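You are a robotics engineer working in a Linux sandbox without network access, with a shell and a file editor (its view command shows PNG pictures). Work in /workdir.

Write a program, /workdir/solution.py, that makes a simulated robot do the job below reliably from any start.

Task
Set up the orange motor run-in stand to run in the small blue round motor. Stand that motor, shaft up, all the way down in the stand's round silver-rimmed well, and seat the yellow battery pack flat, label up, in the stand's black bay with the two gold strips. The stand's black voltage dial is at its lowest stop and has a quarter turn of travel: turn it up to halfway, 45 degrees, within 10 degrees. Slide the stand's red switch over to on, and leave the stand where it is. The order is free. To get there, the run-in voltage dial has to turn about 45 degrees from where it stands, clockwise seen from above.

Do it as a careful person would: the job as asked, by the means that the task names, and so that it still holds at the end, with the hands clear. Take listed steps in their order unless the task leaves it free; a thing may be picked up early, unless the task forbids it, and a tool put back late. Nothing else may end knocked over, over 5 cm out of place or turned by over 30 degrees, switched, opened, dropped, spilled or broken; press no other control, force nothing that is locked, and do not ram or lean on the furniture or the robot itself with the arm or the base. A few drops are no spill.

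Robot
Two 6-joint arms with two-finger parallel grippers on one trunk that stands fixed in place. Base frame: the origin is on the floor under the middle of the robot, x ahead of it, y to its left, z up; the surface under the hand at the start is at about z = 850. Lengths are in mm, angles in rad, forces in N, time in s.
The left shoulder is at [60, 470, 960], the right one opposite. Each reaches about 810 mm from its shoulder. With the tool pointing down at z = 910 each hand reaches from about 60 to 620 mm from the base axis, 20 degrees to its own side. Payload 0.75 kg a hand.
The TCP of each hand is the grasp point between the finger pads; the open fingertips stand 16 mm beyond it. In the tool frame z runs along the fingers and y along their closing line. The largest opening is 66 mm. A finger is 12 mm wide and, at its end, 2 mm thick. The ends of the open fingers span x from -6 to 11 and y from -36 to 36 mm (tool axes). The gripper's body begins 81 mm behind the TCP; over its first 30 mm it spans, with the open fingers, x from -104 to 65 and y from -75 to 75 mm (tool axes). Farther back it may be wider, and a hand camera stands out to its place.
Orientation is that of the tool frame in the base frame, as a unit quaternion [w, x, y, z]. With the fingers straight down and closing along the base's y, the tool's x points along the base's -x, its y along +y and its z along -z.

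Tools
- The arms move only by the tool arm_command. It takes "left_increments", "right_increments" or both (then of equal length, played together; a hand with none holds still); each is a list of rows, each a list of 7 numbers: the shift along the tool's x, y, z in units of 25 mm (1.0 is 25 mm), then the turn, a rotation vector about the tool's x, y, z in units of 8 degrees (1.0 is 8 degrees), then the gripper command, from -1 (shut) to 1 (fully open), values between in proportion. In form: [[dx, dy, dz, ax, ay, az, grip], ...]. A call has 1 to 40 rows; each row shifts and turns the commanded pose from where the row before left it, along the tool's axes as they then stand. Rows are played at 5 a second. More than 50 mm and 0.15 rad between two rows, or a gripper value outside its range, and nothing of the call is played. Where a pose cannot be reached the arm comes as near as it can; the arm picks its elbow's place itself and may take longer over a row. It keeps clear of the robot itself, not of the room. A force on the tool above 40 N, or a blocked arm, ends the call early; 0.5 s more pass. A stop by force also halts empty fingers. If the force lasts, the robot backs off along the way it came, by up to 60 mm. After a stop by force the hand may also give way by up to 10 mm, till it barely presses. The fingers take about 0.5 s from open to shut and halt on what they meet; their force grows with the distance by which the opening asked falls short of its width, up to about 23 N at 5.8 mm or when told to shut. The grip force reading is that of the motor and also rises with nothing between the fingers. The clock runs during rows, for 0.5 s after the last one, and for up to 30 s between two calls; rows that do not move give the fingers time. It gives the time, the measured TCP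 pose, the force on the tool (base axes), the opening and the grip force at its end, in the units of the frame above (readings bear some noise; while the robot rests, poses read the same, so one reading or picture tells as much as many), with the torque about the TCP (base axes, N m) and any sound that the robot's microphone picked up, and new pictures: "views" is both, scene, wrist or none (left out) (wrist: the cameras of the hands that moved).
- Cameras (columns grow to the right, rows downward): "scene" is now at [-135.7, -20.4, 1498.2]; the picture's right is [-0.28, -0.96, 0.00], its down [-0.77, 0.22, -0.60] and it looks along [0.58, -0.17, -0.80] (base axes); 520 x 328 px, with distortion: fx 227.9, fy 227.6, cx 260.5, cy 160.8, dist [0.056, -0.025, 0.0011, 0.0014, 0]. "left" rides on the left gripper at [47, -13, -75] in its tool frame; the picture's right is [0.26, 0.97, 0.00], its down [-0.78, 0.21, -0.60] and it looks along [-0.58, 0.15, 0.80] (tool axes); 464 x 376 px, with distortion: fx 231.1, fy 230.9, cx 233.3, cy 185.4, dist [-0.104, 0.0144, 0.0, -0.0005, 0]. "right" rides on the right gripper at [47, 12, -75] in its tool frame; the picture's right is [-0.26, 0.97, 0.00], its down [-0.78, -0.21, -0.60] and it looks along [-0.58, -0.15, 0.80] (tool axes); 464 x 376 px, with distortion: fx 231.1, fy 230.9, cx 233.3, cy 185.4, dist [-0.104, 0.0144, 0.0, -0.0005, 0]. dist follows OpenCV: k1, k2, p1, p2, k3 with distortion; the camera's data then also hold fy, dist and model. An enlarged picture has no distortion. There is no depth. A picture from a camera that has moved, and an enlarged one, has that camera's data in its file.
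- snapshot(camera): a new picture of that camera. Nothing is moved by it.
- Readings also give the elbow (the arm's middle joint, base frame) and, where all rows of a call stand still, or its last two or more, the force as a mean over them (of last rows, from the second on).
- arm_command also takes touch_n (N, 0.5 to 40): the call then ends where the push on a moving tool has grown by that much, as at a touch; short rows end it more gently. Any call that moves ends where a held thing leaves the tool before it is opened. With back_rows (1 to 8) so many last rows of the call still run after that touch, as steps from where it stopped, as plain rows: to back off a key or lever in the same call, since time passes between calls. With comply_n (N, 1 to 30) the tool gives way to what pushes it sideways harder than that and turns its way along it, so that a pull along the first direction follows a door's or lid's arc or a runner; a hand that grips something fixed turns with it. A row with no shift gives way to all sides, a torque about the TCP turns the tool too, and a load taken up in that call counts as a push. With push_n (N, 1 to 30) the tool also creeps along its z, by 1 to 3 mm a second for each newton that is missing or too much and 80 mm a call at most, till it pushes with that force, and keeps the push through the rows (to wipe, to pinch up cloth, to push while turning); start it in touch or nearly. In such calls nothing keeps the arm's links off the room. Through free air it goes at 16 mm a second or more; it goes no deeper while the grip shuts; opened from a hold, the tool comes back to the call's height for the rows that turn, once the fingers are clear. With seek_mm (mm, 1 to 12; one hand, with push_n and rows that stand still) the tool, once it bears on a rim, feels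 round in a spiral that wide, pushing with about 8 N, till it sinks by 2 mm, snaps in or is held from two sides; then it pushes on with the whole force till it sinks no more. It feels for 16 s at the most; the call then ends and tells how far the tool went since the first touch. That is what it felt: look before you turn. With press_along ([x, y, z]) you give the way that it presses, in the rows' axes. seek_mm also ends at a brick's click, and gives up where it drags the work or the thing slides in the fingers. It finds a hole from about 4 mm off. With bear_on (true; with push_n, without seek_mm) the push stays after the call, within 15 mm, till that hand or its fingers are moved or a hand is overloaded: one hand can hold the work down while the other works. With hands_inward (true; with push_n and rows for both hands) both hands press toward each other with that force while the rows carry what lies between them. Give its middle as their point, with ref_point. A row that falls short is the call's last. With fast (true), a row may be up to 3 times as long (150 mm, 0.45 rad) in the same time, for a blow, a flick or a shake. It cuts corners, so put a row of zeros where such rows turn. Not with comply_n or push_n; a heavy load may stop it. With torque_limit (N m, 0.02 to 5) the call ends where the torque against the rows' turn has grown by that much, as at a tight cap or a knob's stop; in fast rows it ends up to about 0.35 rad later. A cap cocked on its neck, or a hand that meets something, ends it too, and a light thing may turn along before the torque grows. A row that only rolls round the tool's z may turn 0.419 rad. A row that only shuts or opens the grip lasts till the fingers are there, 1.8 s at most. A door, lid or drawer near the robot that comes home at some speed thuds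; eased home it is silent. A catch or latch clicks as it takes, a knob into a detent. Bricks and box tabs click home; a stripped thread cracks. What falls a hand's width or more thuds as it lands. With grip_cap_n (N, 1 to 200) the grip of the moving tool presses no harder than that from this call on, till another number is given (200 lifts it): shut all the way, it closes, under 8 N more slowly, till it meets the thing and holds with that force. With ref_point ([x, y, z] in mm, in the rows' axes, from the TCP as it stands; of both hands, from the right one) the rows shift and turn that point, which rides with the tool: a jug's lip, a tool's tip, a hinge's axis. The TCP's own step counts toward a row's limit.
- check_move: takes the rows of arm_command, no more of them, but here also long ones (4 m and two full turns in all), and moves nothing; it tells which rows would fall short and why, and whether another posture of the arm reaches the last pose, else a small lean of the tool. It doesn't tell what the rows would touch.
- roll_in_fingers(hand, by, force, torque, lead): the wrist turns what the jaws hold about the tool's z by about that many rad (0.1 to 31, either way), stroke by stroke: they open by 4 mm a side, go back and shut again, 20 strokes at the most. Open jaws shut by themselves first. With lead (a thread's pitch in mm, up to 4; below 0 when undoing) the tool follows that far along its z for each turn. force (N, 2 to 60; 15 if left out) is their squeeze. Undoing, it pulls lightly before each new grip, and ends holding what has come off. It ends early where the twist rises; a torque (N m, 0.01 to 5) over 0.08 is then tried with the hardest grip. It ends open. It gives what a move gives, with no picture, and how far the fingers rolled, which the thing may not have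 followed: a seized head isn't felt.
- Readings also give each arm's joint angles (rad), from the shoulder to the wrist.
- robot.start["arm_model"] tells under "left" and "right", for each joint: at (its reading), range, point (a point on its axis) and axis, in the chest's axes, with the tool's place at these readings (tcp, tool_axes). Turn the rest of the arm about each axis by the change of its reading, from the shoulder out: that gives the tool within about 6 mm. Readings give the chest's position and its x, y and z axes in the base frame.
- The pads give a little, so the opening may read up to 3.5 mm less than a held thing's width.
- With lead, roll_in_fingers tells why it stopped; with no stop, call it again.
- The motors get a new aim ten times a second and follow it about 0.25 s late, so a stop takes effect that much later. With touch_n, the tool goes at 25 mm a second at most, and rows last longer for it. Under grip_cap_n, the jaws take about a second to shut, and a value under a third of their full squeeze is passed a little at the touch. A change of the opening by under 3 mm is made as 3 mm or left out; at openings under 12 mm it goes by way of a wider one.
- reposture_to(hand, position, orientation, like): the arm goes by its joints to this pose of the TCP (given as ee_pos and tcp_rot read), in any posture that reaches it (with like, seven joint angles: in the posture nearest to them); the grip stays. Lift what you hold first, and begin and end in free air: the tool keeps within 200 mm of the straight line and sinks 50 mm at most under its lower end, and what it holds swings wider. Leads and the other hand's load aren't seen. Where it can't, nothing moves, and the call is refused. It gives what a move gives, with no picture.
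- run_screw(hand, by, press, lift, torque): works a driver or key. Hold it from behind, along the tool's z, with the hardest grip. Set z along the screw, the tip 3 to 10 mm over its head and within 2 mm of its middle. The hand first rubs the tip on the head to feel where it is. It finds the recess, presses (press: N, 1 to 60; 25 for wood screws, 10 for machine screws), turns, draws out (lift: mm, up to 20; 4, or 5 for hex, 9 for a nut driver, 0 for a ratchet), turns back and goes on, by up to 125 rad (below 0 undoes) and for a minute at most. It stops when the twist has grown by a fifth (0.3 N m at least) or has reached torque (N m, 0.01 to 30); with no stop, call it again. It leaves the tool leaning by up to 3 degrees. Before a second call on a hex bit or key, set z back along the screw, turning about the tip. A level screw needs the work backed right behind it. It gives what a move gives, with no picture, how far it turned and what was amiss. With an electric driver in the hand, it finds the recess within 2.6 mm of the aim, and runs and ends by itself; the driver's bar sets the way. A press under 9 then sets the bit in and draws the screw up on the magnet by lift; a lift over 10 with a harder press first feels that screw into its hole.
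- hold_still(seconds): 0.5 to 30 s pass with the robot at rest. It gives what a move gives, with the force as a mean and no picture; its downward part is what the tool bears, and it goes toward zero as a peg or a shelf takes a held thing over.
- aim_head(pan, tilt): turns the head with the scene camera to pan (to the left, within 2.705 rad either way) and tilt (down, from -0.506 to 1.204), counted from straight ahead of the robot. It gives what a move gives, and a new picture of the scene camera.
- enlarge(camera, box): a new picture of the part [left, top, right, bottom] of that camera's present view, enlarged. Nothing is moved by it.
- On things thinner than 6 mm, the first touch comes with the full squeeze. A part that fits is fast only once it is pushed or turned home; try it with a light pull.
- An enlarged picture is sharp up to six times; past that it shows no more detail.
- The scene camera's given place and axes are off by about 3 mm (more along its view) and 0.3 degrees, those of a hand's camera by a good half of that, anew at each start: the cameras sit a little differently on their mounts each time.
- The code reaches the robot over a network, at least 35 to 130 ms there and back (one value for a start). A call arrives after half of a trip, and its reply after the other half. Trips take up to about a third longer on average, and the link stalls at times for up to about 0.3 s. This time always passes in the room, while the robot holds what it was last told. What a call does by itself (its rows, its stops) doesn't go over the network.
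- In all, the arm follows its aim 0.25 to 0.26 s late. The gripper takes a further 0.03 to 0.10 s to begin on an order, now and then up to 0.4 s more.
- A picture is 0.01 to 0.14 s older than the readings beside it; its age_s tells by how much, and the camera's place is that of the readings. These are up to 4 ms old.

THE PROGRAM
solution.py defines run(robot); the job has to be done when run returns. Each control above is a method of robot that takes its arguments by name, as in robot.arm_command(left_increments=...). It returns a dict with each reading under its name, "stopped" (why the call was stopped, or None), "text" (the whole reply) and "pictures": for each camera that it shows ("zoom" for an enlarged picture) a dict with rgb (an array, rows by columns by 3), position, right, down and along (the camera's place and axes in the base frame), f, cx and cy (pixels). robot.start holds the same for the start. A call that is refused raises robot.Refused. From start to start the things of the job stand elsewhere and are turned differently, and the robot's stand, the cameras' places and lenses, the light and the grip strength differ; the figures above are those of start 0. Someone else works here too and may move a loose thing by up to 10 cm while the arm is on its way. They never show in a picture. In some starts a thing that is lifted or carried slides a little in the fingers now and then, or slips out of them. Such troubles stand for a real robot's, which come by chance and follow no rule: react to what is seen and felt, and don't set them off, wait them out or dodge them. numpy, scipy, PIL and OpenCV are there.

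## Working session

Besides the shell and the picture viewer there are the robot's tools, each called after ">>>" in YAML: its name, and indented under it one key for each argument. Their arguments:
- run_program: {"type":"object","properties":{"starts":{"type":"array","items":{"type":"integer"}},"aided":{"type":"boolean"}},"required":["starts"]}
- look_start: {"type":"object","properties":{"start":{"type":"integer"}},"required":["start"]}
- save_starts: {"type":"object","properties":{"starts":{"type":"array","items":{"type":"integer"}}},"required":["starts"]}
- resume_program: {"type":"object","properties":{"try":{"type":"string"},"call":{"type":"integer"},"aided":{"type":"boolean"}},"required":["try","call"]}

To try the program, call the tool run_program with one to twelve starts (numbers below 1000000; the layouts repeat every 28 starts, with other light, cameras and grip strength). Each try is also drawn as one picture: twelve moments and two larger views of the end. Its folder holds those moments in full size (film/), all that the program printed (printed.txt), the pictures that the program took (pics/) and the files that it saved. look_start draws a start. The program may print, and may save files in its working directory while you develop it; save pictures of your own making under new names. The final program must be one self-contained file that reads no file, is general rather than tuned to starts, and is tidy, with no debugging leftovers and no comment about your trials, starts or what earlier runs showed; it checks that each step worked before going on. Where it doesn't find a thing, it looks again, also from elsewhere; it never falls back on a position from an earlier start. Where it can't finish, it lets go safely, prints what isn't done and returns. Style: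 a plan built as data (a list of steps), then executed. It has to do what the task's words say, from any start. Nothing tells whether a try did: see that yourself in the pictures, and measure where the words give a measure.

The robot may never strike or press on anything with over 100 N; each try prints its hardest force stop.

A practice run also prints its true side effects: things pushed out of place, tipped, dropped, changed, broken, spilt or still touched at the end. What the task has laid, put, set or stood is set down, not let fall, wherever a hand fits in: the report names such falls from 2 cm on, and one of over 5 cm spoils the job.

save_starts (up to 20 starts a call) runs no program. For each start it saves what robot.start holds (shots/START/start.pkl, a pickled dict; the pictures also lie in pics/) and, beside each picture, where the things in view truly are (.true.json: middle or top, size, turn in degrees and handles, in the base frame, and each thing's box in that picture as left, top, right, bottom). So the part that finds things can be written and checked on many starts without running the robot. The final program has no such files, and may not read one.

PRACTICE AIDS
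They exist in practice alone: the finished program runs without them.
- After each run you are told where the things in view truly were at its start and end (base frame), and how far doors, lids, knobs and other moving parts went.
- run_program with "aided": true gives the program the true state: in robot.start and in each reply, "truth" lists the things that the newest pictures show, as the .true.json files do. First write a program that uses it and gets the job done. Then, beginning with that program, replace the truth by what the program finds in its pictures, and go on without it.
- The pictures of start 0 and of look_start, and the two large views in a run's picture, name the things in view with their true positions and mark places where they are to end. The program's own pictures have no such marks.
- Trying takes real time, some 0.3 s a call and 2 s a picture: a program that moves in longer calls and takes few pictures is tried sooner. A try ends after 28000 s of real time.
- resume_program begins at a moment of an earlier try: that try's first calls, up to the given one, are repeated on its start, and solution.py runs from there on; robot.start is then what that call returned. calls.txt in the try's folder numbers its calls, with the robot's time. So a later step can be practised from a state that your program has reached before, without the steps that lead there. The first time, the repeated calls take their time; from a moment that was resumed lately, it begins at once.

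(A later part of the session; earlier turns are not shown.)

>>> run_program:
  starts: [100,101,102,103,104,105,106,107,108,109,110,111]

```text
start 100: the program ran to its end; ended at 161 s after 182 calls; force stops 0; side effects: none; picture: runs/020_start100/film.png
truly, at the start (base frame, mm): brushed motor middle [409.0, -233.0, 866.0], turned 138.0 degrees; run-in stand motor well top [420.0, -98.0, 876.0], turned -90.0 degrees; battery pack middle [265.0, 37.0, 858.0], turned -161.0 degrees; run-in stand pack bay top [414.0, 0.0, 878.0], turned -90.0 degrees; run-in voltage dial middle [374.0, -54.0, 884.0], turned to 0.0 degrees (shut 0.0, open 90.0); run-in stand switch middle [371.0, -3.0, 880.0], slid to 0.0 (shut 0.0, open 8.0); motor run-in stand middle [400.0, -50.0, 871.0], turned -90.0 degrees; battery pack middle [515.0, -80.0, 858.0], turned -10.0 degrees; brushed motor middle [590.0, 80.0, 866.0], turned -90.0 degrees; battery pack middle [580.0, -50.0, 858.0], turned -82.0 degrees; battery pack middle [520.0, -350.0, 858.0], turned -20.0 degrees; charger mode dial middle [620.0, -220.0, 894.0], turned to 0.0 degrees (shut 0.0, open 90.0); charger start key middle [622.0, -258.0, 888.0], slid to -0.0 (shut 0.0, open 2.0); cross wrench middle [615.0, 221.0, 854.0], turned -104.0 degrees
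truly, at the end (base frame, mm): brushed motor middle [420.0, -99.0, 892.0], turned 90.0 degrees; run-in stand motor well top [420.0, -98.0, 876.0], turned -90.0 degrees; battery pack middle [413.0, 0.0, 886.0], turned -90.0 degrees; run-in stand pack bay top [414.0, 0.0, 878.0], turned -90.0 degrees; run-in voltage dial middle [374.0, -54.0, 884.0], turned to 45.5 degrees (shut 0.0, open 90.0); run-in stand switch middle [371.0, -11.0, 880.0], slid to 8.0 (shut 0.0, open 8.0); battery pack middle [520.0, -350.0, 858.0], turned -20.0 degrees; ribbed front wheel middle [540.0, 400.0, 877.0], turned 0.0 degrees; front suspension arm middle [538.0, 437.0, 875.0], turned to -0.1 degrees (shut -2.0, open 11.0); front suspension arm middle [536.0, 514.0, 875.0], turned to -0.1 degrees (shut -2.0, open 11.0); motor shaft middle [420.0, -99.0, 913.0], turned to -32207.9 degrees (shut 0.0, open 360.0); ribbed front wheel middle [538.0, 548.0, 877.0], turned -3.0 degrees
truly, parts that move: run-in voltage dial turns from 0 (shut) to 90 (open) degrees: 0 at the start, 0 to 45.5 on the way, 45.5 at the end; run-in stand switch slides from 0 (shut) to 8 (open) mm: 0 at the start, 0 to 8 on the way, 8 at the end; charger mode dial turns from 0 (shut) to 90 (open) degrees: 0 at the start, 0 to 0 on the way, 0 at the end; charger start key slides from 0 (shut) to 2 (open) mm: -0 at the start, -0 to -0 on the way, -0 at the end; front suspension arm turns from -2 (shut) to 11 (open) degrees: -0.1 at the start, -0.1 to -0.1 on the way, -0.1 at the end; front suspension arm turns from -2 (shut) to 11 (open) degrees: -0.1 at the start, -0.1 to -0.1 on the way, -0.1 at the end; tie rod slides from -7 (shut) to 7 (open) mm: -0 at the start, -0 to -0 on the way, -0 at the end; steering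 knuckle turns from -25 (shut) to 25 (open) degrees: -0 at the start, -0 to -0 on the way, -0 at the end
Done: the battery pack lies in the bay.
Done: the motor stands in the well.
Done: the dial is at halfway.
Done: the switch is on.

start 101: the program ran to its end; ended at 156 s after 182 calls; force stops 0; side effects: none; picture: runs/020_start101/film.png
truly, at the start (base frame, mm): brushed motor middle [407.0, -298.0, 866.0], turned 2.0 degrees; run-in stand motor well top [420.0, -98.0, 876.0], turned -90.0 degrees; battery pack middle [276.0, 189.0, 858.0], turned 159.0 degrees; run-in stand pack bay top [414.0, 0.0, 878.0], turned -90.0 degrees; run-in voltage dial middle [374.0, -54.0, 884.0], turned to 0.0 degrees (shut 0.0, open 90.0); run-in stand switch middle [372.0, -3.0, 880.0], slid to 0.0 (shut 0.0, open 8.0); motor run-in stand middle [400.0, -50.0, 871.0], turned -90.0 degrees; battery pack middle [515.0, -80.0, 858.0], turned -10.0 degrees; battery pack middle [520.0, -350.0, 858.0], turned -20.0 degrees; charger mode dial middle [620.0, -220.0, 894.0], turned to 0.0 degrees (shut 0.0, open 90.0); battery pack middle [580.0, -50.0, 858.0], turned -82.0 degrees; charger start key middle [622.0, -258.0, 888.0], slid to -0.0 (shut 0.0, open 2.0); brushed motor middle [590.0, 80.0, 866.0], turned -90.0 degrees; pack charger middle [640.0, -210.0, 873.0], turned -90.0 degrees; cross wrench middle [615.0, 221.0, 854.0], turned -104.0 degrees
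truly, at the end (base frame, mm): brushed motor middle [420.0, -98.0, 892.0], turned 90.0 degrees; run-in stand motor well top [420.0, -98.0, 876.0], turned -90.0 degrees; battery pack middle [412.0, 0.0, 886.0], turned -89.0 degrees; run-in stand pack bay top [414.0, 0.0, 878.0], turned -90.0 degrees; run-in voltage dial middle [374.0, -54.0, 884.0], turned to 45.0 degrees (shut 0.0, open 90.0); run-in stand switch middle [371.0, -11.0, 880.0], slid to 8.0 (shut 0.0, open 8.0); battery pack middle [520.0, -350.0, 858.0], turned -20.0 degrees; ribbed front wheel middle [540.0, 400.0, 877.0], turned 0.0 degrees; front suspension arm middle [538.0, 437.0, 875.0], turned to -0.1 degrees (shut -2.0, open 11.0); front suspension arm middle [536.0, 514.0, 875.0], turned to -0.1 degrees (shut -2.0, open 11.0); motor shaft middle [420.0, -98.0, 913.0], turned to -27861.5 degrees (shut 0.0, open 360.0); ribbed front wheel middle [538.0, 548.0, 877.0], turned -3.0 degrees
truly, parts that move: run-in voltage dial turns from 0 (shut) to 90 (open) degrees: 0 at the start, 0 to 45 on the way, 45 at the end; run-in stand switch slides from 0 (shut) to 8 (open) mm: 0 at the start, 0 to 8 on the way, 8 at the end; charger mode dial turns from 0 (shut) to 90 (open) degrees: 0 at the start, 0 to 0 on the way, 0 at the end; charger start key slides from 0 (shut) to 2 (open) mm: -0 at the start, -0 to -0 on the way, -0 at the end; front suspension arm turns from -2 (shut) to 11 (open) degrees: -0.1 at the start, -0.1 to -0.1 on the way, -0.1 at the end; front suspension arm turns from -2 (shut) to 11 (open) degrees: -0.1 at the start, -0.1 to -0.1 on the way, -0.1 at the end; tie rod slides from -7 (shut) to 7 (open) mm: -0 at the start, -0 to -0 on the way, -0 at the end; steering knuckle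 turns from -25 (shut) to 25 (open) degrees: -0 at the start, -0 to -0 on the way, -0 at the end
Done: the battery pack lies in the bay.
Done: the motor stands in the well.
Done: the dial is at halfway.
Done: the switch is on.

start 102: the program ran to its end; ended at 142 s after 170 calls; force stops 0; side effects: none; picture: runs/020_start102/film.png
truly, at the start (base frame, mm): brushed motor middle [260.0, -275.0, 866.0], turned -46.0 degrees; run-in stand motor well top [420.0, -98.0, 876.0], turned -90.0 degrees; battery pack middle [356.0, 154.0, 858.0], turned -64.0 degrees; run-in stand pack bay top [414.0, 0.0, 878.0], turned -90.0 degrees; run-in voltage dial middle [374.0, -54.0, 884.0], turned to 0.0 degrees (shut 0.0, open 90.0); run-in stand switch middle [371.0, -3.0, 880.0], slid to 0.0 (shut 0.0, open 8.0); motor run-in stand middle [400.0, -50.0, 871.0], turned -90.0 degrees; battery pack middle [515.0, -80.0, 858.0], turned -10.0 degrees; battery pack middle [520.0, -350.0, 858.0], turned -20.0 degrees; brushed motor middle [590.0, 80.0, 866.0], turned -90.0 degrees; charger mode dial middle [620.0, -220.0, 894.0], turned to 0.0 degrees (shut 0.0, open 90.0); battery pack middle [580.0, -50.0, 858.0], turned -82.0 degrees; charger start key middle [622.0, -258.0, 888.0], slid to -0.0 (shut 0.0, open 2.0); pack charger middle [640.0, -210.0, 873.0], turned -90.0 degrees
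truly, at the end (base frame, mm): brushed motor middle [420.0, -99.0, 892.0], turned -89.0 degrees; run-in stand motor well top [420.0, -99.0, 876.0], turned -90.0 degrees; battery pack middle [414.0, -1.0, 886.0], turned -91.0 degrees; run-in stand pack bay top [414.0, -1.0, 878.0], turned -90.0 degrees; run-in voltage dial middle [374.0, -55.0, 884.0], turned to 44.2 degrees (shut 0.0, open 90.0); run-in stand switch middle [371.0, -12.0, 880.0], slid to 8.0 (shut 0.0, open 8.0); battery pack middle [520.0, -350.0, 858.0], turned -20.0 degrees; ribbed front wheel middle [540.0, 400.0, 877.0], turned 0.0 degrees; front suspension arm middle [538.0, 437.0, 875.0], turned to -0.1 degrees (shut -2.0, open 11.0); motor shaft middle [420.0, -99.0, 913.0], turned to 28201.3 degrees (shut 0.0, open 360.0); front suspension arm middle [536.0, 514.0, 875.0], turned to -0.1 degrees (shut -2.0, open 11.0); ribbed front wheel middle [538.0, 548.0, 877.0], turned -3.0 degrees
truly, parts that move: run-in voltage dial turns from 0 (shut) to 90 (open) degrees: 0 at the start, 0 to 44.2 on the way, 44.2 at the end; run-in stand switch slides from 0 (shut) to 8 (open) mm: 0 at the start, 0 to 8 on the way, 8 at the end; charger mode dial turns from 0 (shut) to 90 (open) degrees: 0 at the start, 0 to 0 on the way, 0 at the end; charger start key slides from 0 (shut) to 2 (open) mm: -0 at the start, -0 to -0 on the way, -0 at the end; front suspension arm turns from -2 (shut) to 11 (open) degrees: -0.1 at the start, -0.1 to -0.1 on the way, -0.1 at the end; front suspension arm turns from -2 (shut) to 11 (open) degrees: -0.1 at the start, -0.1 to -0.1 on the way, -0.1 at the end; tie rod slides from -7 (shut) to 7 (open) mm: -0 at the start, -0 to -0 on the way, -0 at the end; steering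 knuckle turns from -25 (shut) to 25 (open) degrees: -0 at the start, -0 to -0 on the way, -0 at the end
Done: the battery pack lies in the bay.
Done: the motor stands in the well.
Done: the dial is at halfway.
Done: the switch is on.

start 103: the program ran to its end; ended at 205 s after 219 calls; force stops 0; side effects: none; picture: runs/020_start103/film.png
truly, at the start (base frame, mm): brushed motor middle [365.0, -348.0, 866.0], turned -134.0 degrees; run-in stand motor well top [420.0, -148.0, 876.0], turned -90.0 degrees; battery pack middle [315.0, 97.0, 858.0], turned 66.0 degrees; run-in stand pack bay top [414.0, -50.0, 878.0], turned -90.0 degrees; run-in voltage dial middle [374.0, -104.0, 884.0], turned to 0.0 degrees (shut 0.0, open 90.0); run-in stand switch middle [372.0, -53.0, 880.0], slid to 0.0 (shut 0.0, open 8.0); motor run-in stand middle [400.0, -100.0, 871.0], turned -90.0 degrees; battery pack middle [515.0, -130.0, 858.0], turned -10.0 degrees; battery pack middle [520.0, -400.0, 858.0], turned -20.0 degrees; charger mode dial middle [620.0, -270.0, 894.0], turned to 0.0 degrees (shut 0.0, open 90.0); charger start key middle [622.0, -308.0, 888.0], slid to -0.0 (shut 0.0, open 2.0); battery pack middle [580.0, -100.0, 858.0], turned -82.0 degrees; pack charger middle [640.0, -260.0, 873.0], turned -90.0 degrees; brushed motor middle [590.0, 30.0, 866.0], turned -90.0 degrees; cross wrench middle [615.0, 171.0, 854.0], turned -104.0 degrees; pack charger cord middle [651.0, -444.0, 857.0]
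truly, at the end (base frame, mm): brushed motor middle [420.0, -150.0, 892.0], turned 91.0 degrees; run-in stand motor well top [420.0, -150.0, 876.0], turned -89.0 degrees; battery pack middle [412.0, -51.0, 886.0], turned -87.0 degrees; run-in stand pack bay top [412.0, -52.0, 878.0], turned -89.0 degrees; run-in voltage dial middle [373.0, -107.0, 884.0], turned to 46.0 degrees (shut 0.0, open 90.0); run-in stand switch middle [370.0, -64.0, 880.0], slid to 8.0 (shut 0.0, open 8.0); motor shaft middle [420.0, -150.0, 913.0], turned to -28089.7 degrees (shut 0.0, open 360.0); battery pack middle [520.0, -400.0, 858.0], turned -20.0 degrees; front suspension arm middle [538.0, 387.0, 875.0], turned to -0.1 degrees (shut -2.0, open 11.0); front suspension arm middle [536.0, 464.0, 875.0], turned to -0.1 degrees (shut -2.0, open 11.0); ribbed front wheel middle [540.0, 350.0, 877.0], turned 0.0 degrees; ribbed front wheel middle [538.0, 498.0, 877.0], turned -3.0 degrees; motor run-in stand middle [399.0, -102.0, 871.0], turned -89.0 degrees
truly, parts that move: run-in voltage dial turns from 0 (shut) to 90 (open) degrees: 0 at the start, 0 to 46 on the way, 46 at the end; run-in stand switch slides from 0 (shut) to 8 (open) mm: 0 at the start, 0 to 8 on the way, 8 at the end; charger mode dial turns from 0 (shut) to 90 (open) degrees: 0 at the start, 0 to 0 on the way, 0 at the end; charger start key slides from 0 (shut) to 2 (open) mm: -0 at the start, -0 to -0 on the way, -0 at the end; front suspension arm turns from -2 (shut) to 11 (open) degrees: -0.1 at the start, -0.1 to -0.1 on the way, -0.1 at the end; front suspension arm turns from -2 (shut) to 11 (open) degrees: -0.1 at the start, -0.1 to -0.1 on the way, -0.1 at the end; steering knuckle turns from -25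 (shut) to 25 (open) degrees: -0 at the start, -0 to -0 on the way, -0 at the end; tie rod slides from -7 (shut) to 7 (open) mm: -0 at the start, -0 to -0 on the way, -0 at the end
Trouble before the battery pack lies in the bay: the battery pack isn't seen where it was expected
Done: the battery pack lies in the bay.
Done: the motor stands in the well.
Done: the dial is at halfway.
Done: the switch is on.

start 104: the program ran to its end; ended at 196 s after 198 calls; force stops 0; side effects: none; picture: runs/020_start104/film.png
truly, at the start (base frame, mm): brushed motor middle [474.0, -296.0, 866.0], turned 17.0 degrees; run-in stand motor well top [470.0, -148.0, 876.0], turned -90.0 degrees; battery pack middle [459.0, 45.0, 858.0], turned 114.0 degrees; run-in stand pack bay top [464.0, -50.0, 878.0], turned -90.0 degrees; run-in voltage dial middle [424.0, -104.0, 884.0], turned to 0.0 degrees (shut 0.0, open 90.0); motor run-in stand middle [450.0, -100.0, 871.0], turned -90.0 degrees; battery pack middle [565.0, -130.0, 858.0], turned -10.0 degrees; brushed motor middle [640.0, 30.0, 866.0], turned -90.0 degrees; battery pack middle [630.0, -100.0, 858.0], turned -82.0 degrees; battery pack middle [570.0, -400.0, 858.0], turned -20.0 degrees; charger mode dial middle [670.0, -270.0, 894.0], turned to 0.0 degrees (shut 0.0, open 90.0)
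truly, at the end (base frame, mm): brushed motor middle [469.0, -149.0, 892.0], turned 91.0 degrees; run-in stand motor well top [470.0, -149.0, 876.0], turned -90.0 degrees; battery pack middle [464.0, -51.0, 886.0], turned -90.0 degrees; run-in stand pack bay top [464.0, -51.0, 878.0], turned -90.0 degrees; run-in voltage dial middle [424.0, -105.0, 884.0], turned to 46.2 degrees (shut 0.0, open 90.0); run-in stand switch middle [421.0, -62.0, 880.0], slid to 8.0 (shut 0.0, open 8.0); motor shaft middle [469.0, -149.0, 913.0], turned to -27957.3 degrees (shut 0.0, open 360.0); battery pack middle [570.0, -400.0, 858.0], turned -20.0 degrees; front suspension arm middle [588.0, 387.0, 875.0], turned to -0.1 degrees (shut -2.0, open 11.0); front suspension arm middle [586.0, 464.0, 875.0], turned to -0.1 degrees (shut -2.0, open 11.0); ribbed front wheel middle [590.0, 350.0, 877.0], turned 0.0 degrees; ribbed front wheel middle [588.0, 498.0, 877.0], turned -3.0 degrees; motor run-in stand middle [450.0, -101.0, 871.0], turned -90.0 degrees
truly, parts that move: run-in voltage dial turns from 0 (shut) to 90 (open) degrees: 0 at the start, 0 to 46.2 on the way, 46.2 at the end; charger mode dial turns from 0 (shut) to 90 (open) degrees: 0 at the start, 0 to 0 on the way, 0 at the end; front suspension arm turns from -2 (shut) to 11 (open) degrees: -0.1 at the start, -0.1 to -0.1 on the way, -0.1 at the end; front suspension arm turns from -2 (shut) to 11 (open) degrees: -0.1 at the start, -0.1 to -0.1 on the way, -0.1 at the end; run-in stand switch slides from 0 (shut) to 8 (open) mm: 0 at the start, 0 to 8 on the way, 8 at the end; steering knuckle turns from -25 (shut) to 25 (open) degrees: -0 at the start, -0 to -0 on the way, -0 at the end; tie rod slides from -7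 (shut) to 7 (open) mm: -0 at the start, -0 to -0 on the way, -0 at the end; front suspension arm turns from -2 (shut) to 11 (open) degrees: -0.1 at the start, -0.1 to -0.1 on the way, -0.1 at the end
Done: the battery pack lies in the bay.
Done: the motor stands in the well.
Done: the dial is at halfway.
Done: the switch is on.

start 105: the program ran to its end; ended at 176 s after 194 calls; force stops 0; side effects: none; picture: runs/020_start105/film.png
truly, at the start (base frame, mm): brushed motor middle [410.0, -352.0, 866.0], turned -68.0 degrees; run-in stand motor well top [470.0, -98.0, 876.0], turned -90.0 degrees; battery pack middle [272.0, 101.0, 858.0], turned -152.0 degrees; run-in stand pack bay top [464.0, 0.0, 878.0], turned -90.0 degrees; run-in voltage dial middle [424.0, -54.0, 884.0], turned to 0.0 degrees (shut 0.0, open 90.0); run-in stand switch middle [422.0, -3.0, 880.0], slid to 0.0 (shut 0.0, open 8.0); motor run-in stand middle [450.0, -50.0, 871.0], turned -90.0 degrees; battery pack middle [565.0, -80.0, 858.0], turned -10.0 degrees; battery pack middle [570.0, -350.0, 858.0], turned -20.0 degrees; charger mode dial middle [670.0, -220.0, 894.0], turned to 0.0 degrees (shut 0.0, open 90.0); battery pack middle [630.0, -50.0, 858.0], turned -82.0 degrees; charger start key middle [672.0, -258.0, 888.0], slid to -0.0 (shut 0.0, open 2.0); brushed motor middle [640.0, 80.0, 866.0], turned -90.0 degrees
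truly, at the end (base frame, mm): brushed motor middle [471.0, -99.0, 892.0], turned -91.0 degrees; run-in stand motor well top [470.0, -98.0, 876.0], turned -90.0 degrees; battery pack middle [464.0, -1.0, 886.0], turned -89.0 degrees; run-in stand pack bay top [464.0, 0.0, 878.0], turned -90.0 degrees; run-in voltage dial middle [424.0, -54.0, 884.0], turned to 43.9 degrees (shut 0.0, open 90.0); run-in stand switch middle [422.0, -11.0, 880.0], slid to 8.0 (shut 0.0, open 8.0); battery pack middle [570.0, -350.0, 858.0], turned -20.0 degrees; motor shaft middle [471.0, -99.0, 913.0], turned to 29284.3 degrees (shut 0.0, open 360.0); ribbed front wheel middle [590.0, 400.0, 877.0], turned 0.0 degrees; front suspension arm middle [588.0, 437.0, 875.0], turned to -0.1 degrees (shut -2.0, open 11.0); front suspension arm middle [586.0, 514.0, 875.0], turned to -0.1 degrees (shut -2.0, open 11.0)
truly, parts that move: run-in voltage dial turns from 0 (shut) to 90 (open) degrees: 0 at the start, 0 to 43.9 on the way, 43.9 at the end; run-in stand switch slides from 0 (shut) to 8 (open) mm: 0 at the start, 0 to 8 on the way, 8 at the end; charger mode dial turns from 0 (shut) to 90 (open) degrees: 0 at the start, 0 to 0 on the way, 0 at the end; charger start key slides from 0 (shut) to 2 (open) mm: -0 at the start, -0 to -0 on the way, -0 at the end; front suspension arm turns from -2 (shut) to 11 (open) degrees: -0.1 at the start, -0.1 to -0.1 on the way, -0.1 at the end; front suspension arm turns from -2 (shut) to 11 (open) degrees: -0.1 at the start, -0.1 to -0.1 on the way, -0.1 at the end; tie rod slides from -7 (shut) to 7 (open) mm: -0 at the start, -0 to -0 on the way, -0 at the end; front suspension arm turns from -2 (shut) to 11 (open) degrees: -0.1 at the start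, -0.1 to -0.1 on the way, -0.1 at the end
Done: the battery pack lies in the bay.
Done: the motor stands in the well.
Done: the dial is at halfway.
Done: the switch is on.

start 106: the program ran to its end; ended at 152 s after 164 calls; force stops 0; side effects: none; picture: runs/020_start106/film.png
truly, at the start (base frame, mm): brushed motor middle [408.0, -274.0, 866.0], turned -160.0 degrees; run-in stand motor well top [420.0, -98.0, 876.0], turned -90.0 degrees; battery pack middle [411.0, 140.0, 858.0], turned 106.0 degrees; run-in stand pack bay top [414.0, 0.0, 878.0], turned -90.0 degrees; run-in voltage dial middle [374.0, -54.0, 884.0], turned to 0.0 degrees (shut 0.0, open 90.0); run-in stand switch middle [372.0, -3.0, 880.0], slid to 0.0 (shut 0.0, open 8.0); motor run-in stand middle [400.0, -50.0, 871.0], turned -90.0 degrees; battery pack middle [515.0, -80.0, 858.0], turned -10.0 degrees; brushed motor middle [590.0, 80.0, 866.0], turned -90.0 degrees; battery pack middle [520.0, -350.0, 858.0], turned -20.0 degrees; charger mode dial middle [620.0, -220.0, 894.0], turned to 0.0 degrees (shut 0.0, open 90.0); battery pack middle [580.0, -50.0, 858.0], turned -82.0 degrees; charger start key middle [622.0, -258.0, 888.0], slid to -0.0 (shut 0.0, open 2.0); pack charger middle [640.0, -210.0, 873.0], turned -90.0 degrees; cross wrench middle [615.0, 221.0, 854.0], turned -104.0 degrees
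truly, at the end (base frame, mm): brushed motor middle [420.0, -97.0, 892.0], turned -86.0 degrees; run-in stand motor well top [420.0, -99.0, 876.0], turned -90.0 degrees; battery pack middle [415.0, -3.0, 886.0], turned -90.0 degrees; run-in stand pack bay top [413.0, -1.0, 878.0], turned -90.0 degrees; run-in voltage dial middle [374.0, -55.0, 884.0], turned to 46.0 degrees (shut 0.0, open 90.0); run-in stand switch middle [371.0, -12.0, 880.0], slid to 8.0 (shut 0.0, open 8.0); battery pack middle [520.0, -350.0, 858.0], turned -20.0 degrees; ribbed front wheel middle [540.0, 400.0, 877.0], turned 0.0 degrees; front suspension arm middle [538.0, 437.0, 875.0], turned to -0.1 degrees (shut -2.0, open 11.0); front suspension arm middle [536.0, 514.0, 875.0], turned to -0.1 degrees (shut -2.0, open 11.0); motor shaft middle [420.0, -97.0, 913.0], turned to 30112.8 degrees (shut 0.0, open 360.0); ribbed front wheel middle [538.0, 548.0, 877.0], turned -3.0 degrees
truly, parts that move: run-in voltage dial turns from 0 (shut) to 90 (open) degrees: 0 at the start, 0 to 46 on the way, 46 at the end; run-in stand switch slides from 0 (shut) to 8 (open) mm: 0 at the start, 0 to 8 on the way, 8 at the end; charger mode dial turns from 0 (shut) to 90 (open) degrees: 0 at the start, 0 to 0 on the way, 0 at the end; charger start key slides from 0 (shut) to 2 (open) mm: -0 at the start, -0 to -0 on the way, -0 at the end; front suspension arm turns from -2 (shut) to 11 (open) degrees: -0.1 at the start, -0.1 to -0.1 on the way, -0.1 at the end; front suspension arm turns from -2 (shut) to 11 (open) degrees: -0.1 at the start, -0.1 to -0.1 on the way, -0.1 at the end; tie rod slides from -7 (shut) to 7 (open) mm: -0 at the start, -0 to -0 on the way, -0 at the end; steering knuckle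 turns from -25 (shut) to 25 (open) degrees: -0 at the start, -0 to -0 on the way, -0 at the end
Done: the battery pack lies in the bay.
Done: the motor stands in the well.
Done: the dial is at halfway.
Done: the switch is on.

start 107: the program ran to its end; ended at 174 s after 175 calls; force stops 0; side effects: none; picture: runs/020_start107/film.png
truly, at the start (base frame, mm): brushed motor middle [344.0, -292.0, 866.0], turned -114.0 degrees; run-in stand motor well top [420.0, -98.0, 876.0], turned -90.0 degrees; battery pack middle [419.0, 211.0, 858.0], turned -63.0 degrees; run-in stand pack bay top [414.0, 0.0, 878.0], turned -90.0 degrees; run-in voltage dial middle [374.0, -54.0, 884.0], turned to 0.0 degrees (shut 0.0, open 90.0); motor run-in stand middle [400.0, -50.0, 871.0], turned -90.0 degrees; battery pack middle [515.0, -80.0, 858.0], turned -10.0 degrees; brushed motor middle [590.0, 80.0, 866.0], turned -90.0 degrees; battery pack middle [580.0, -50.0, 858.0], turned -82.0 degrees; battery pack middle [520.0, -350.0, 858.0], turned -20.0 degrees; charger mode dial middle [620.0, -220.0, 894.0], turned to 0.0 degrees (shut 0.0, open 90.0); charger start key middle [622.0, -258.0, 888.0], slid to -0.0 (shut 0.0, open 2.0); cross wrench middle [615.0, 221.0, 854.0], turned -104.0 degrees
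truly, at the end (base frame, mm): brushed motor middle [419.0, -99.0, 892.0], turned 91.0 degrees; run-in stand motor well top [421.0, -99.0, 876.0], turned -90.0 degrees; battery pack middle [413.0, -2.0, 886.0], turned -90.0 degrees; run-in stand pack bay top [414.0, -1.0, 878.0], turned -90.0 degrees; run-in voltage dial middle [374.0, -55.0, 884.0], turned to 45.1 degrees (shut 0.0, open 90.0); run-in stand switch middle [372.0, -12.0, 880.0], slid to 8.0 (shut 0.0, open 8.0); battery pack middle [520.0, -350.0, 858.0], turned -20.0 degrees; ribbed front wheel middle [540.0, 400.0, 877.0], turned 0.0 degrees; front suspension arm middle [538.0, 437.0, 875.0], turned to -0.1 degrees (shut -2.0, open 11.0); front suspension arm middle [536.0, 514.0, 875.0], turned to -0.1 degrees (shut -2.0, open 11.0); motor shaft middle [419.0, -99.0, 913.0], turned to -31050.8 degrees (shut 0.0, open 360.0); ribbed front wheel middle [538.0, 548.0, 877.0], turned -3.0 degrees
truly, parts that move: run-in voltage dial turns from 0 (shut) to 90 (open) degrees: 0 at the start, 0 to 45.1 on the way, 45.1 at the end; charger mode dial turns from 0 (shut) to 90 (open) degrees: 0 at the start, 0 to 0 on the way, 0 at the end; charger start key slides from 0 (shut) to 2 (open) mm: -0 at the start, -0 to -0 on the way, -0 at the end; front suspension arm turns from -2 (shut) to 11 (open) degrees: -0.1 at the start, -0.1 to -0.1 on the way, -0.1 at the end; front suspension arm turns from -2 (shut) to 11 (open) degrees: -0.1 at the start, -0.1 to -0.1 on the way, -0.1 at the end; run-in stand switch slides from 0 (shut) to 8 (open) mm: 0 at the start, 0 to 8 on the way, 8 at the end; tie rod slides from -7 (shut) to 7 (open) mm: -0 at the start, -0 to -0 on the way, -0 at the end; steering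 knuckle turns from -25 (shut) to 25 (open) degrees: -0 at the start, -0 to -0 on the way, -0 at the end
Trouble before the motor stands in the well: the motor isn't seen where it was expected
Done: the battery pack lies in the bay.
Done: the motor stands in the well.
Done: the dial is at halfway.
Done: the switch is on.

start 108: the program ran to its end; ended at 137 s after 156 calls; force stops 0; side effects: none; picture: runs/020_start108/film.png
truly, at the start (base frame, mm): brushed motor middle [293.0, -158.0, 866.0], turned 170.0 degrees; run-in stand motor well top [420.0, -98.0, 876.0], turned -90.0 degrees; battery pack middle [441.0, 138.0, 858.0], turned -30.0 degrees; run-in stand pack bay top [414.0, 0.0, 878.0], turned -90.0 degrees; run-in voltage dial middle [374.0, -54.0, 884.0], turned to 0.0 degrees (shut 0.0, open 90.0); run-in stand switch middle [372.0, -3.0, 880.0], slid to 0.0 (shut 0.0, open 8.0); motor run-in stand middle [400.0, -50.0, 871.0], turned -90.0 degrees; battery pack middle [515.0, -80.0, 858.0], turned -10.0 degrees; battery pack middle [520.0, -350.0, 858.0], turned -20.0 degrees; charger mode dial middle [620.0, -220.0, 894.0], turned to 0.0 degrees (shut 0.0, open 90.0); battery pack middle [580.0, -50.0, 858.0], turned -82.0 degrees; charger start key middle [622.0, -258.0, 888.0], slid to -0.0 (shut 0.0, open 2.0); brushed motor middle [590.0, 80.0, 866.0], turned -90.0 degrees; pack charger middle [640.0, -210.0, 873.0], turned -90.0 degrees; cross wrench middle [615.0, 221.0, 854.0], turned -104.0 degrees
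truly, at the end (base frame, mm): brushed motor middle [419.0, -99.0, 892.0], turned 91.0 degrees; run-in stand motor well top [420.0, -99.0, 876.0], turned -90.0 degrees; battery pack middle [412.0, -1.0, 886.0], turned -90.0 degrees; run-in stand pack bay top [414.0, -1.0, 878.0], turned -90.0 degrees; run-in voltage dial middle [374.0, -55.0, 884.0], turned to 44.1 degrees (shut 0.0, open 90.0); run-in stand switch middle [371.0, -12.0, 880.0], slid to 8.0 (shut 0.0, open 8.0); battery pack middle [520.0, -350.0, 858.0], turned -20.0 degrees; ribbed front wheel middle [540.0, 400.0, 877.0], turned 0.0 degrees; front suspension arm middle [538.0, 437.0, 875.0], turned to -0.1 degrees (shut -2.0, open 11.0); front suspension arm middle [536.0, 514.0, 875.0], turned to -0.1 degrees (shut -2.0, open 11.0); motor shaft middle [419.0, -99.0, 913.0], turned to -28351.7 degrees (shut 0.0, open 360.0); ribbed front wheel middle [538.0, 548.0, 877.0], turned -3.0 degrees
truly, parts that move: run-in voltage dial turns from 0 (shut) to 90 (open) degrees: 0 at the start, 0 to 44.1 on the way, 44.1 at the end; run-in stand switch slides from 0 (shut) to 8 (open) mm: 0 at the start, 0 to 8 on the way, 8 at the end; charger mode dial turns from 0 (shut) to 90 (open) degrees: 0 at the start, 0 to 0 on the way, 0 at the end; charger start key slides from 0 (shut) to 2 (open) mm: -0 at the start, -0 to -0 on the way, -0 at the end; front suspension arm turns from -2 (shut) to 11 (open) degrees: -0.1 at the start, -0.1 to -0.1 on the way, -0.1 at the end; front suspension arm turns from -2 (shut) to 11 (open) degrees: -0.1 at the start, -0.1 to -0.1 on the way, -0.1 at the end; motor shaft turns from 0 (shut) to 360 (open) degrees: -0 at the start, -28351.7 to -0 on the way, -28351.7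 at the end; tie rod slides from -7 (shut) to 7 (open) mm: -0 at the start, -0 to -0 on the way, -0 at the end
Done: the battery pack lies in the bay.
Done: the motor stands in the well.
Done: the dial is at halfway.
Done: the switch is on.

start 109: the program ran to its end; ended at 150 s after 184 calls; force stops 0; side effects: none; picture: runs/020_start109/film.png
truly, at the start (base frame, mm): brushed motor middle [280.0, -304.0, 866.0], turned 60.0 degrees; run-in stand motor well top [420.0, -98.0, 876.0], turned -90.0 degrees; battery pack middle [354.0, 153.0, 858.0], turned -156.0 degrees; run-in stand pack bay top [414.0, 0.0, 878.0], turned -90.0 degrees; run-in voltage dial middle [374.0, -54.0, 884.0], turned to 0.0 degrees (shut 0.0, open 90.0); motor run-in stand middle [400.0, -50.0, 871.0], turned -90.0 degrees; battery pack middle [515.0, -80.0, 858.0], turned -10.0 degrees; brushed motor middle [590.0, 80.0, 866.0], turned -90.0 degrees; battery pack middle [580.0, -50.0, 858.0], turned -82.0 degrees; battery pack middle [520.0, -350.0, 858.0], turned -20.0 degrees; charger mode dial middle [620.0, -220.0, 894.0], turned to 0.0 degrees (shut 0.0, open 90.0); cross wrench middle [615.0, 221.0, 854.0], turned -104.0 degrees; charger start key middle [622.0, -258.0, 888.0], slid to -0.0 (shut 0.0, open 2.0)
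truly, at the end (base frame, mm): brushed motor middle [420.0, -98.0, 892.0], turned 91.0 degrees; run-in stand motor well top [420.0, -99.0, 876.0], turned -90.0 degrees; battery pack middle [413.0, -2.0, 886.0], turned -88.0 degrees; run-in stand pack bay top [414.0, -1.0, 878.0], turned -90.0 degrees; run-in voltage dial middle [374.0, -55.0, 884.0], turned to 45.0 degrees (shut 0.0, open 90.0); run-in stand switch middle [371.0, -12.0, 880.0], slid to 8.0 (shut 0.0, open 8.0); battery pack middle [520.0, -350.0, 858.0], turned -20.0 degrees; ribbed front wheel middle [540.0, 400.0, 877.0], turned 0.0 degrees; front suspension arm middle [538.0, 437.0, 875.0], turned to -0.1 degrees (shut -2.0, open 11.0); front suspension arm middle [536.0, 514.0, 875.0], turned to -0.1 degrees (shut -2.0, open 11.0); motor shaft middle [420.0, -98.0, 913.0], turned to -30493.6 degrees (shut 0.0, open 360.0); ribbed front wheel middle [538.0, 548.0, 877.0], turned -3.0 degrees
truly, parts that move: run-in voltage dial turns from 0 (shut) to 90 (open) degrees: 0 at the start, 0 to 45 on the way, 45 at the end; charger mode dial turns from 0 (shut) to 90 (open) degrees: 0 at the start, 0 to 0 on the way, 0 at the end; charger start key slides from 0 (shut) to 2 (open) mm: -0 at the start, -0 to -0 on the way, -0 at the end; front suspension arm turns from -2 (shut) to 11 (open) degrees: -0.1 at the start, -0.1 to -0.1 on the way, -0.1 at the end; front suspension arm turns from -2 (shut) to 11 (open) degrees: -0.1 at the start, -0.1 to -0.1 on the way, -0.1 at the end; run-in stand switch slides from 0 (shut) to 8 (open) mm: 0 at the start, 0 to 8 on the way, 8 at the end; tie rod slides from -7 (shut) to 7 (open) mm: -0 at the start, -0 to -0 on the way, -0 at the end; steering knuckle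 turns from -25 (shut) to 25 (open) degrees: -0 at the start, -0 to -0 on the way, -0 at the end
Done: the battery pack lies in the bay.
Done: the motor stands in the well.
Done: the dial is at halfway.
Done: the switch is on.

start 110: the program ran to its end; ended at 236 s after 213 calls; force stops 0; side effects: none; picture: runs/020_start110/film.png
truly, at the start (base frame, mm): brushed motor middle [473.0, -281.0, 866.0], turned 95.0 degrees; run-in stand motor well top [470.0, -148.0, 876.0], turned -90.0 degrees; battery pack middle [457.0, 22.0, 858.0], turned 159.0 degrees; run-in stand pack bay top [464.0, -50.0, 878.0], turned -90.0 degrees; run-in voltage dial middle [424.0, -104.0, 884.0], turned to 0.0 degrees (shut 0.0, open 90.0); motor run-in stand middle [450.0, -100.0, 871.0], turned -90.0 degrees; battery pack middle [565.0, -130.0, 858.0], turned -10.0 degrees; brushed motor middle [640.0, 30.0, 866.0], turned -90.0 degrees
truly, at the end (base frame, mm): brushed motor middle [470.0, -146.0, 892.0], turned 91.0 degrees; run-in stand motor well top [470.0, -146.0, 876.0], turned -89.0 degrees; battery pack middle [463.0, -50.0, 886.0], turned -88.0 degrees; run-in stand pack bay top [462.0, -49.0, 878.0], turned -89.0 degrees; run-in voltage dial middle [423.0, -103.0, 884.0], turned to 45.4 degrees (shut 0.0, open 90.0); run-in stand switch middle [420.0, -60.0, 880.0], slid to 8.0 (shut 0.0, open 8.0); motor shaft middle [470.0, -146.0, 913.0], turned to -28722.8 degrees (shut 0.0, open 360.0); battery pack middle [570.0, -400.0, 858.0], turned -20.0 degrees; front suspension arm middle [588.0, 387.0, 875.0], turned to -0.1 degrees (shut -2.0, open 11.0); ribbed front wheel middle [590.0, 350.0, 877.0], turned 0.0 degrees;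 front suspension arm middle [586.0, 464.0, 875.0], turned to -0.1 degrees (shut -2.0, open 11.0); ribbed front wheel middle [588.0, 498.0, 877.0], turned -3.0 degrees; motor run-in stand middle [449.0, -99.0, 871.0], turned -89.0 degrees
truly, parts that move: run-in voltage dial turns from 0 (shut) to 90 (open) degrees: 0 at the start, 0 to 45.4 on the way, 45.4 at the end; front suspension arm turns from -2 (shut) to 11 (open) degrees: -0.1 at the start, -0.1 to -0.1 on the way, -0.1 at the end; front suspension arm turns from -2 (shut) to 11 (open) degrees: -0.1 at the start, -0.1 to -0.1 on the way, -0.1 at the end; run-in stand switch slides from 0 (shut) to 8 (open) mm: 0 at the start, 0 to 8 on the way, 8 at the end; steering knuckle turns from -25 (shut) to 25 (open) degrees: -0 at the start, -0 to -0 on the way, -0 at the end; tie rod slides from -7 (shut) to 7 (open) mm: -0 at the start, -0 to -0 on the way, -0 at the end; charger mode dial turns from 0 (shut) to 90 (open) degrees: 0 at the start, 0 to 0 on the way, 0 at the end; charger start key slides from 0 (shut) to 2 (open) mm: -0 at the start, -0 to -0 on the way, -0 at the end
Trouble before the battery pack lies in the bay: the battery pack isn't seen where it was expected
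Done: the battery pack lies in the bay.
Done: the motor stands in the well.
Done: the dial is at halfway.
Done: the switch is on.

start 111: the program ran to its end; ended at 137 s after 163 calls; force stops 0; side effects: none; picture: runs/020_start111/film.png
truly, at the start (base frame, mm): brushed motor middle [213.0, -236.0, 866.0], turned -167.0 degrees; run-in stand motor well top [420.0, -148.0, 876.0], turned -90.0 degrees; battery pack middle [278.0, -38.0, 858.0], turned -64.0 degrees; run-in stand pack bay top [414.0, -50.0, 878.0], turned -90.0 degrees; run-in voltage dial middle [374.0, -104.0, 884.0], turned to 0.0 degrees (shut 0.0, open 90.0); run-in stand switch middle [371.0, -53.0, 880.0], slid to 0.0 (shut 0.0, open 8.0); motor run-in stand middle [400.0, -100.0, 871.0], turned -90.0 degrees; battery pack middle [515.0, -130.0, 858.0], turned -10.0 degrees; brushed motor middle [590.0, 30.0, 866.0], turned -90.0 degrees; battery pack middle [520.0, -400.0, 858.0], turned -20.0 degrees; battery pack middle [580.0, -100.0, 858.0], turned -82.0 degrees; charger mode dial middle [620.0, -270.0, 894.0], turned to 0.0 degrees (shut 0.0, open 90.0); charger start key middle [622.0, -308.0, 888.0], slid to -0.0 (shut 0.0, open 2.0); pack charger middle [640.0, -260.0, 873.0], turned -90.0 degrees; cross wrench middle [615.0, 171.0, 854.0], turned -104.0 degrees
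truly, at the end (base frame, mm): brushed motor middle [421.0, -150.0, 892.0], turned -89.0 degrees; run-in stand motor well top [421.0, -149.0, 876.0], turned -89.0 degrees; battery pack middle [414.0, -51.0, 886.0], turned -89.0 degrees; run-in stand pack bay top [414.0, -51.0, 878.0], turned -89.0 degrees; run-in voltage dial middle [374.0, -105.0, 884.0], turned to 45.0 degrees (shut 0.0, open 90.0); run-in stand switch middle [371.0, -62.0, 880.0], slid to 8.0 (shut 0.0, open 8.0); motor shaft middle [421.0, -150.0, 913.0], turned to 28632.3 degrees (shut 0.0, open 360.0); battery pack middle [520.0, -400.0, 858.0], turned -20.0 degrees; front suspension arm middle [538.0, 387.0, 875.0], turned to -0.1 degrees (shut -2.0, open 11.0); front suspension arm middle [536.0, 464.0, 875.0], turned to -0.1 degrees (shut -2.0, open 11.0); ribbed front wheel middle [540.0, 350.0, 877.0], turned 0.0 degrees; ribbed front wheel middle [538.0, 498.0, 877.0], turned -3.0 degrees; motor run-in stand middle [400.0, -101.0, 871.0], turned -89.0 degrees
truly, parts that move: run-in voltage dial turns from 0 (shut) to 90 (open) degrees: 0 at the start, 0 to 45 on the way, 45 at the end; run-in stand switch slides from 0 (shut) to 8 (open) mm: 0 at the start, 0 to 8 on the way, 8 at the end; charger mode dial turns from 0 (shut) to 90 (open) degrees: 0 at the start, 0 to 0 on the way, 0 at the end; charger start key slides from 0 (shut) to 2 (open) mm: -0 at the start, -0 to -0 on the way, -0 at the end; front suspension arm turns from -2 (shut) to 11 (open) degrees: -0.1 at the start, -0.1 to -0.1 on the way, -0.1 at the end; front suspension arm turns from -2 (shut) to 11 (open) degrees: -0.1 at the start, -0.1 to -0.1 on the way, -0.1 at the end; front suspension arm turns from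 -2 (shut) to 11 (open) degrees: -0.1 at the start, -0.1 to -0.1 on the way, -0.1 at the end; steering knuckle turns from -25 (shut) to 25 (open) degrees: -0 at the start, -0 to -0 on the way, -0 at the end
Done: the battery pack lies in the bay.
Done: the motor stands in the well.
Done: the dial is at halfway.
Done: the switch is on.
```

```bash
cd /workdir && cat q4.py; ls runs/020_start110 runs/020_start110/film; ls runs/020_start110/pics | tail -8; md5sum solution.py
```

```text
from dv import *
import sys
ims=[]
for run in sys.argv[1:]:
    L=load(run)
    e=[e for e in L if e['kind']=='recognise' and e['thing']=='stand'][-1]
    v=view_of(e); T=e['T']
    g=np.stack(np.meshgrid(np.linspace(-75,75,450),np.linspace(55,-45,300)),-1)
    P=apply(T,np.dstack([g,np.full((300,450),26.)]).reshape(-1,3))
    px=v.project(P).reshape(300,450,2).astype(np.float32)
    im=cv2.remap(e['picture']['rgb'][...,::-1].copy(),px[...,0],px[...,1],cv2.INTER_CUBIC)
    cv2.putText(im,run,(5,290),0,0.6,(0,0,255),2); ims.append(im)
mont(ims,'v/a.png',3,0.9)
runs/020_start110:
calls.txt
film
film.png
pics
printed.txt
solution.py

runs/020_start110/film:
00_0s.png
01_9s.png
02_26s.png
03_41s.png
04_64s.png
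05_81s.png
06_110s.png
07_134s.png
08_151s.png
09_177s.png
10_213s.png
11_236s.png
236_zoom.json
236_zoom.png
237_zoom.json
237_zoom.png
238_zoom.json
238_zoom.png
239_zoom.json
239_zoom.png
206029ede65089de4cefa9f9bb8f8719  solution.py
```

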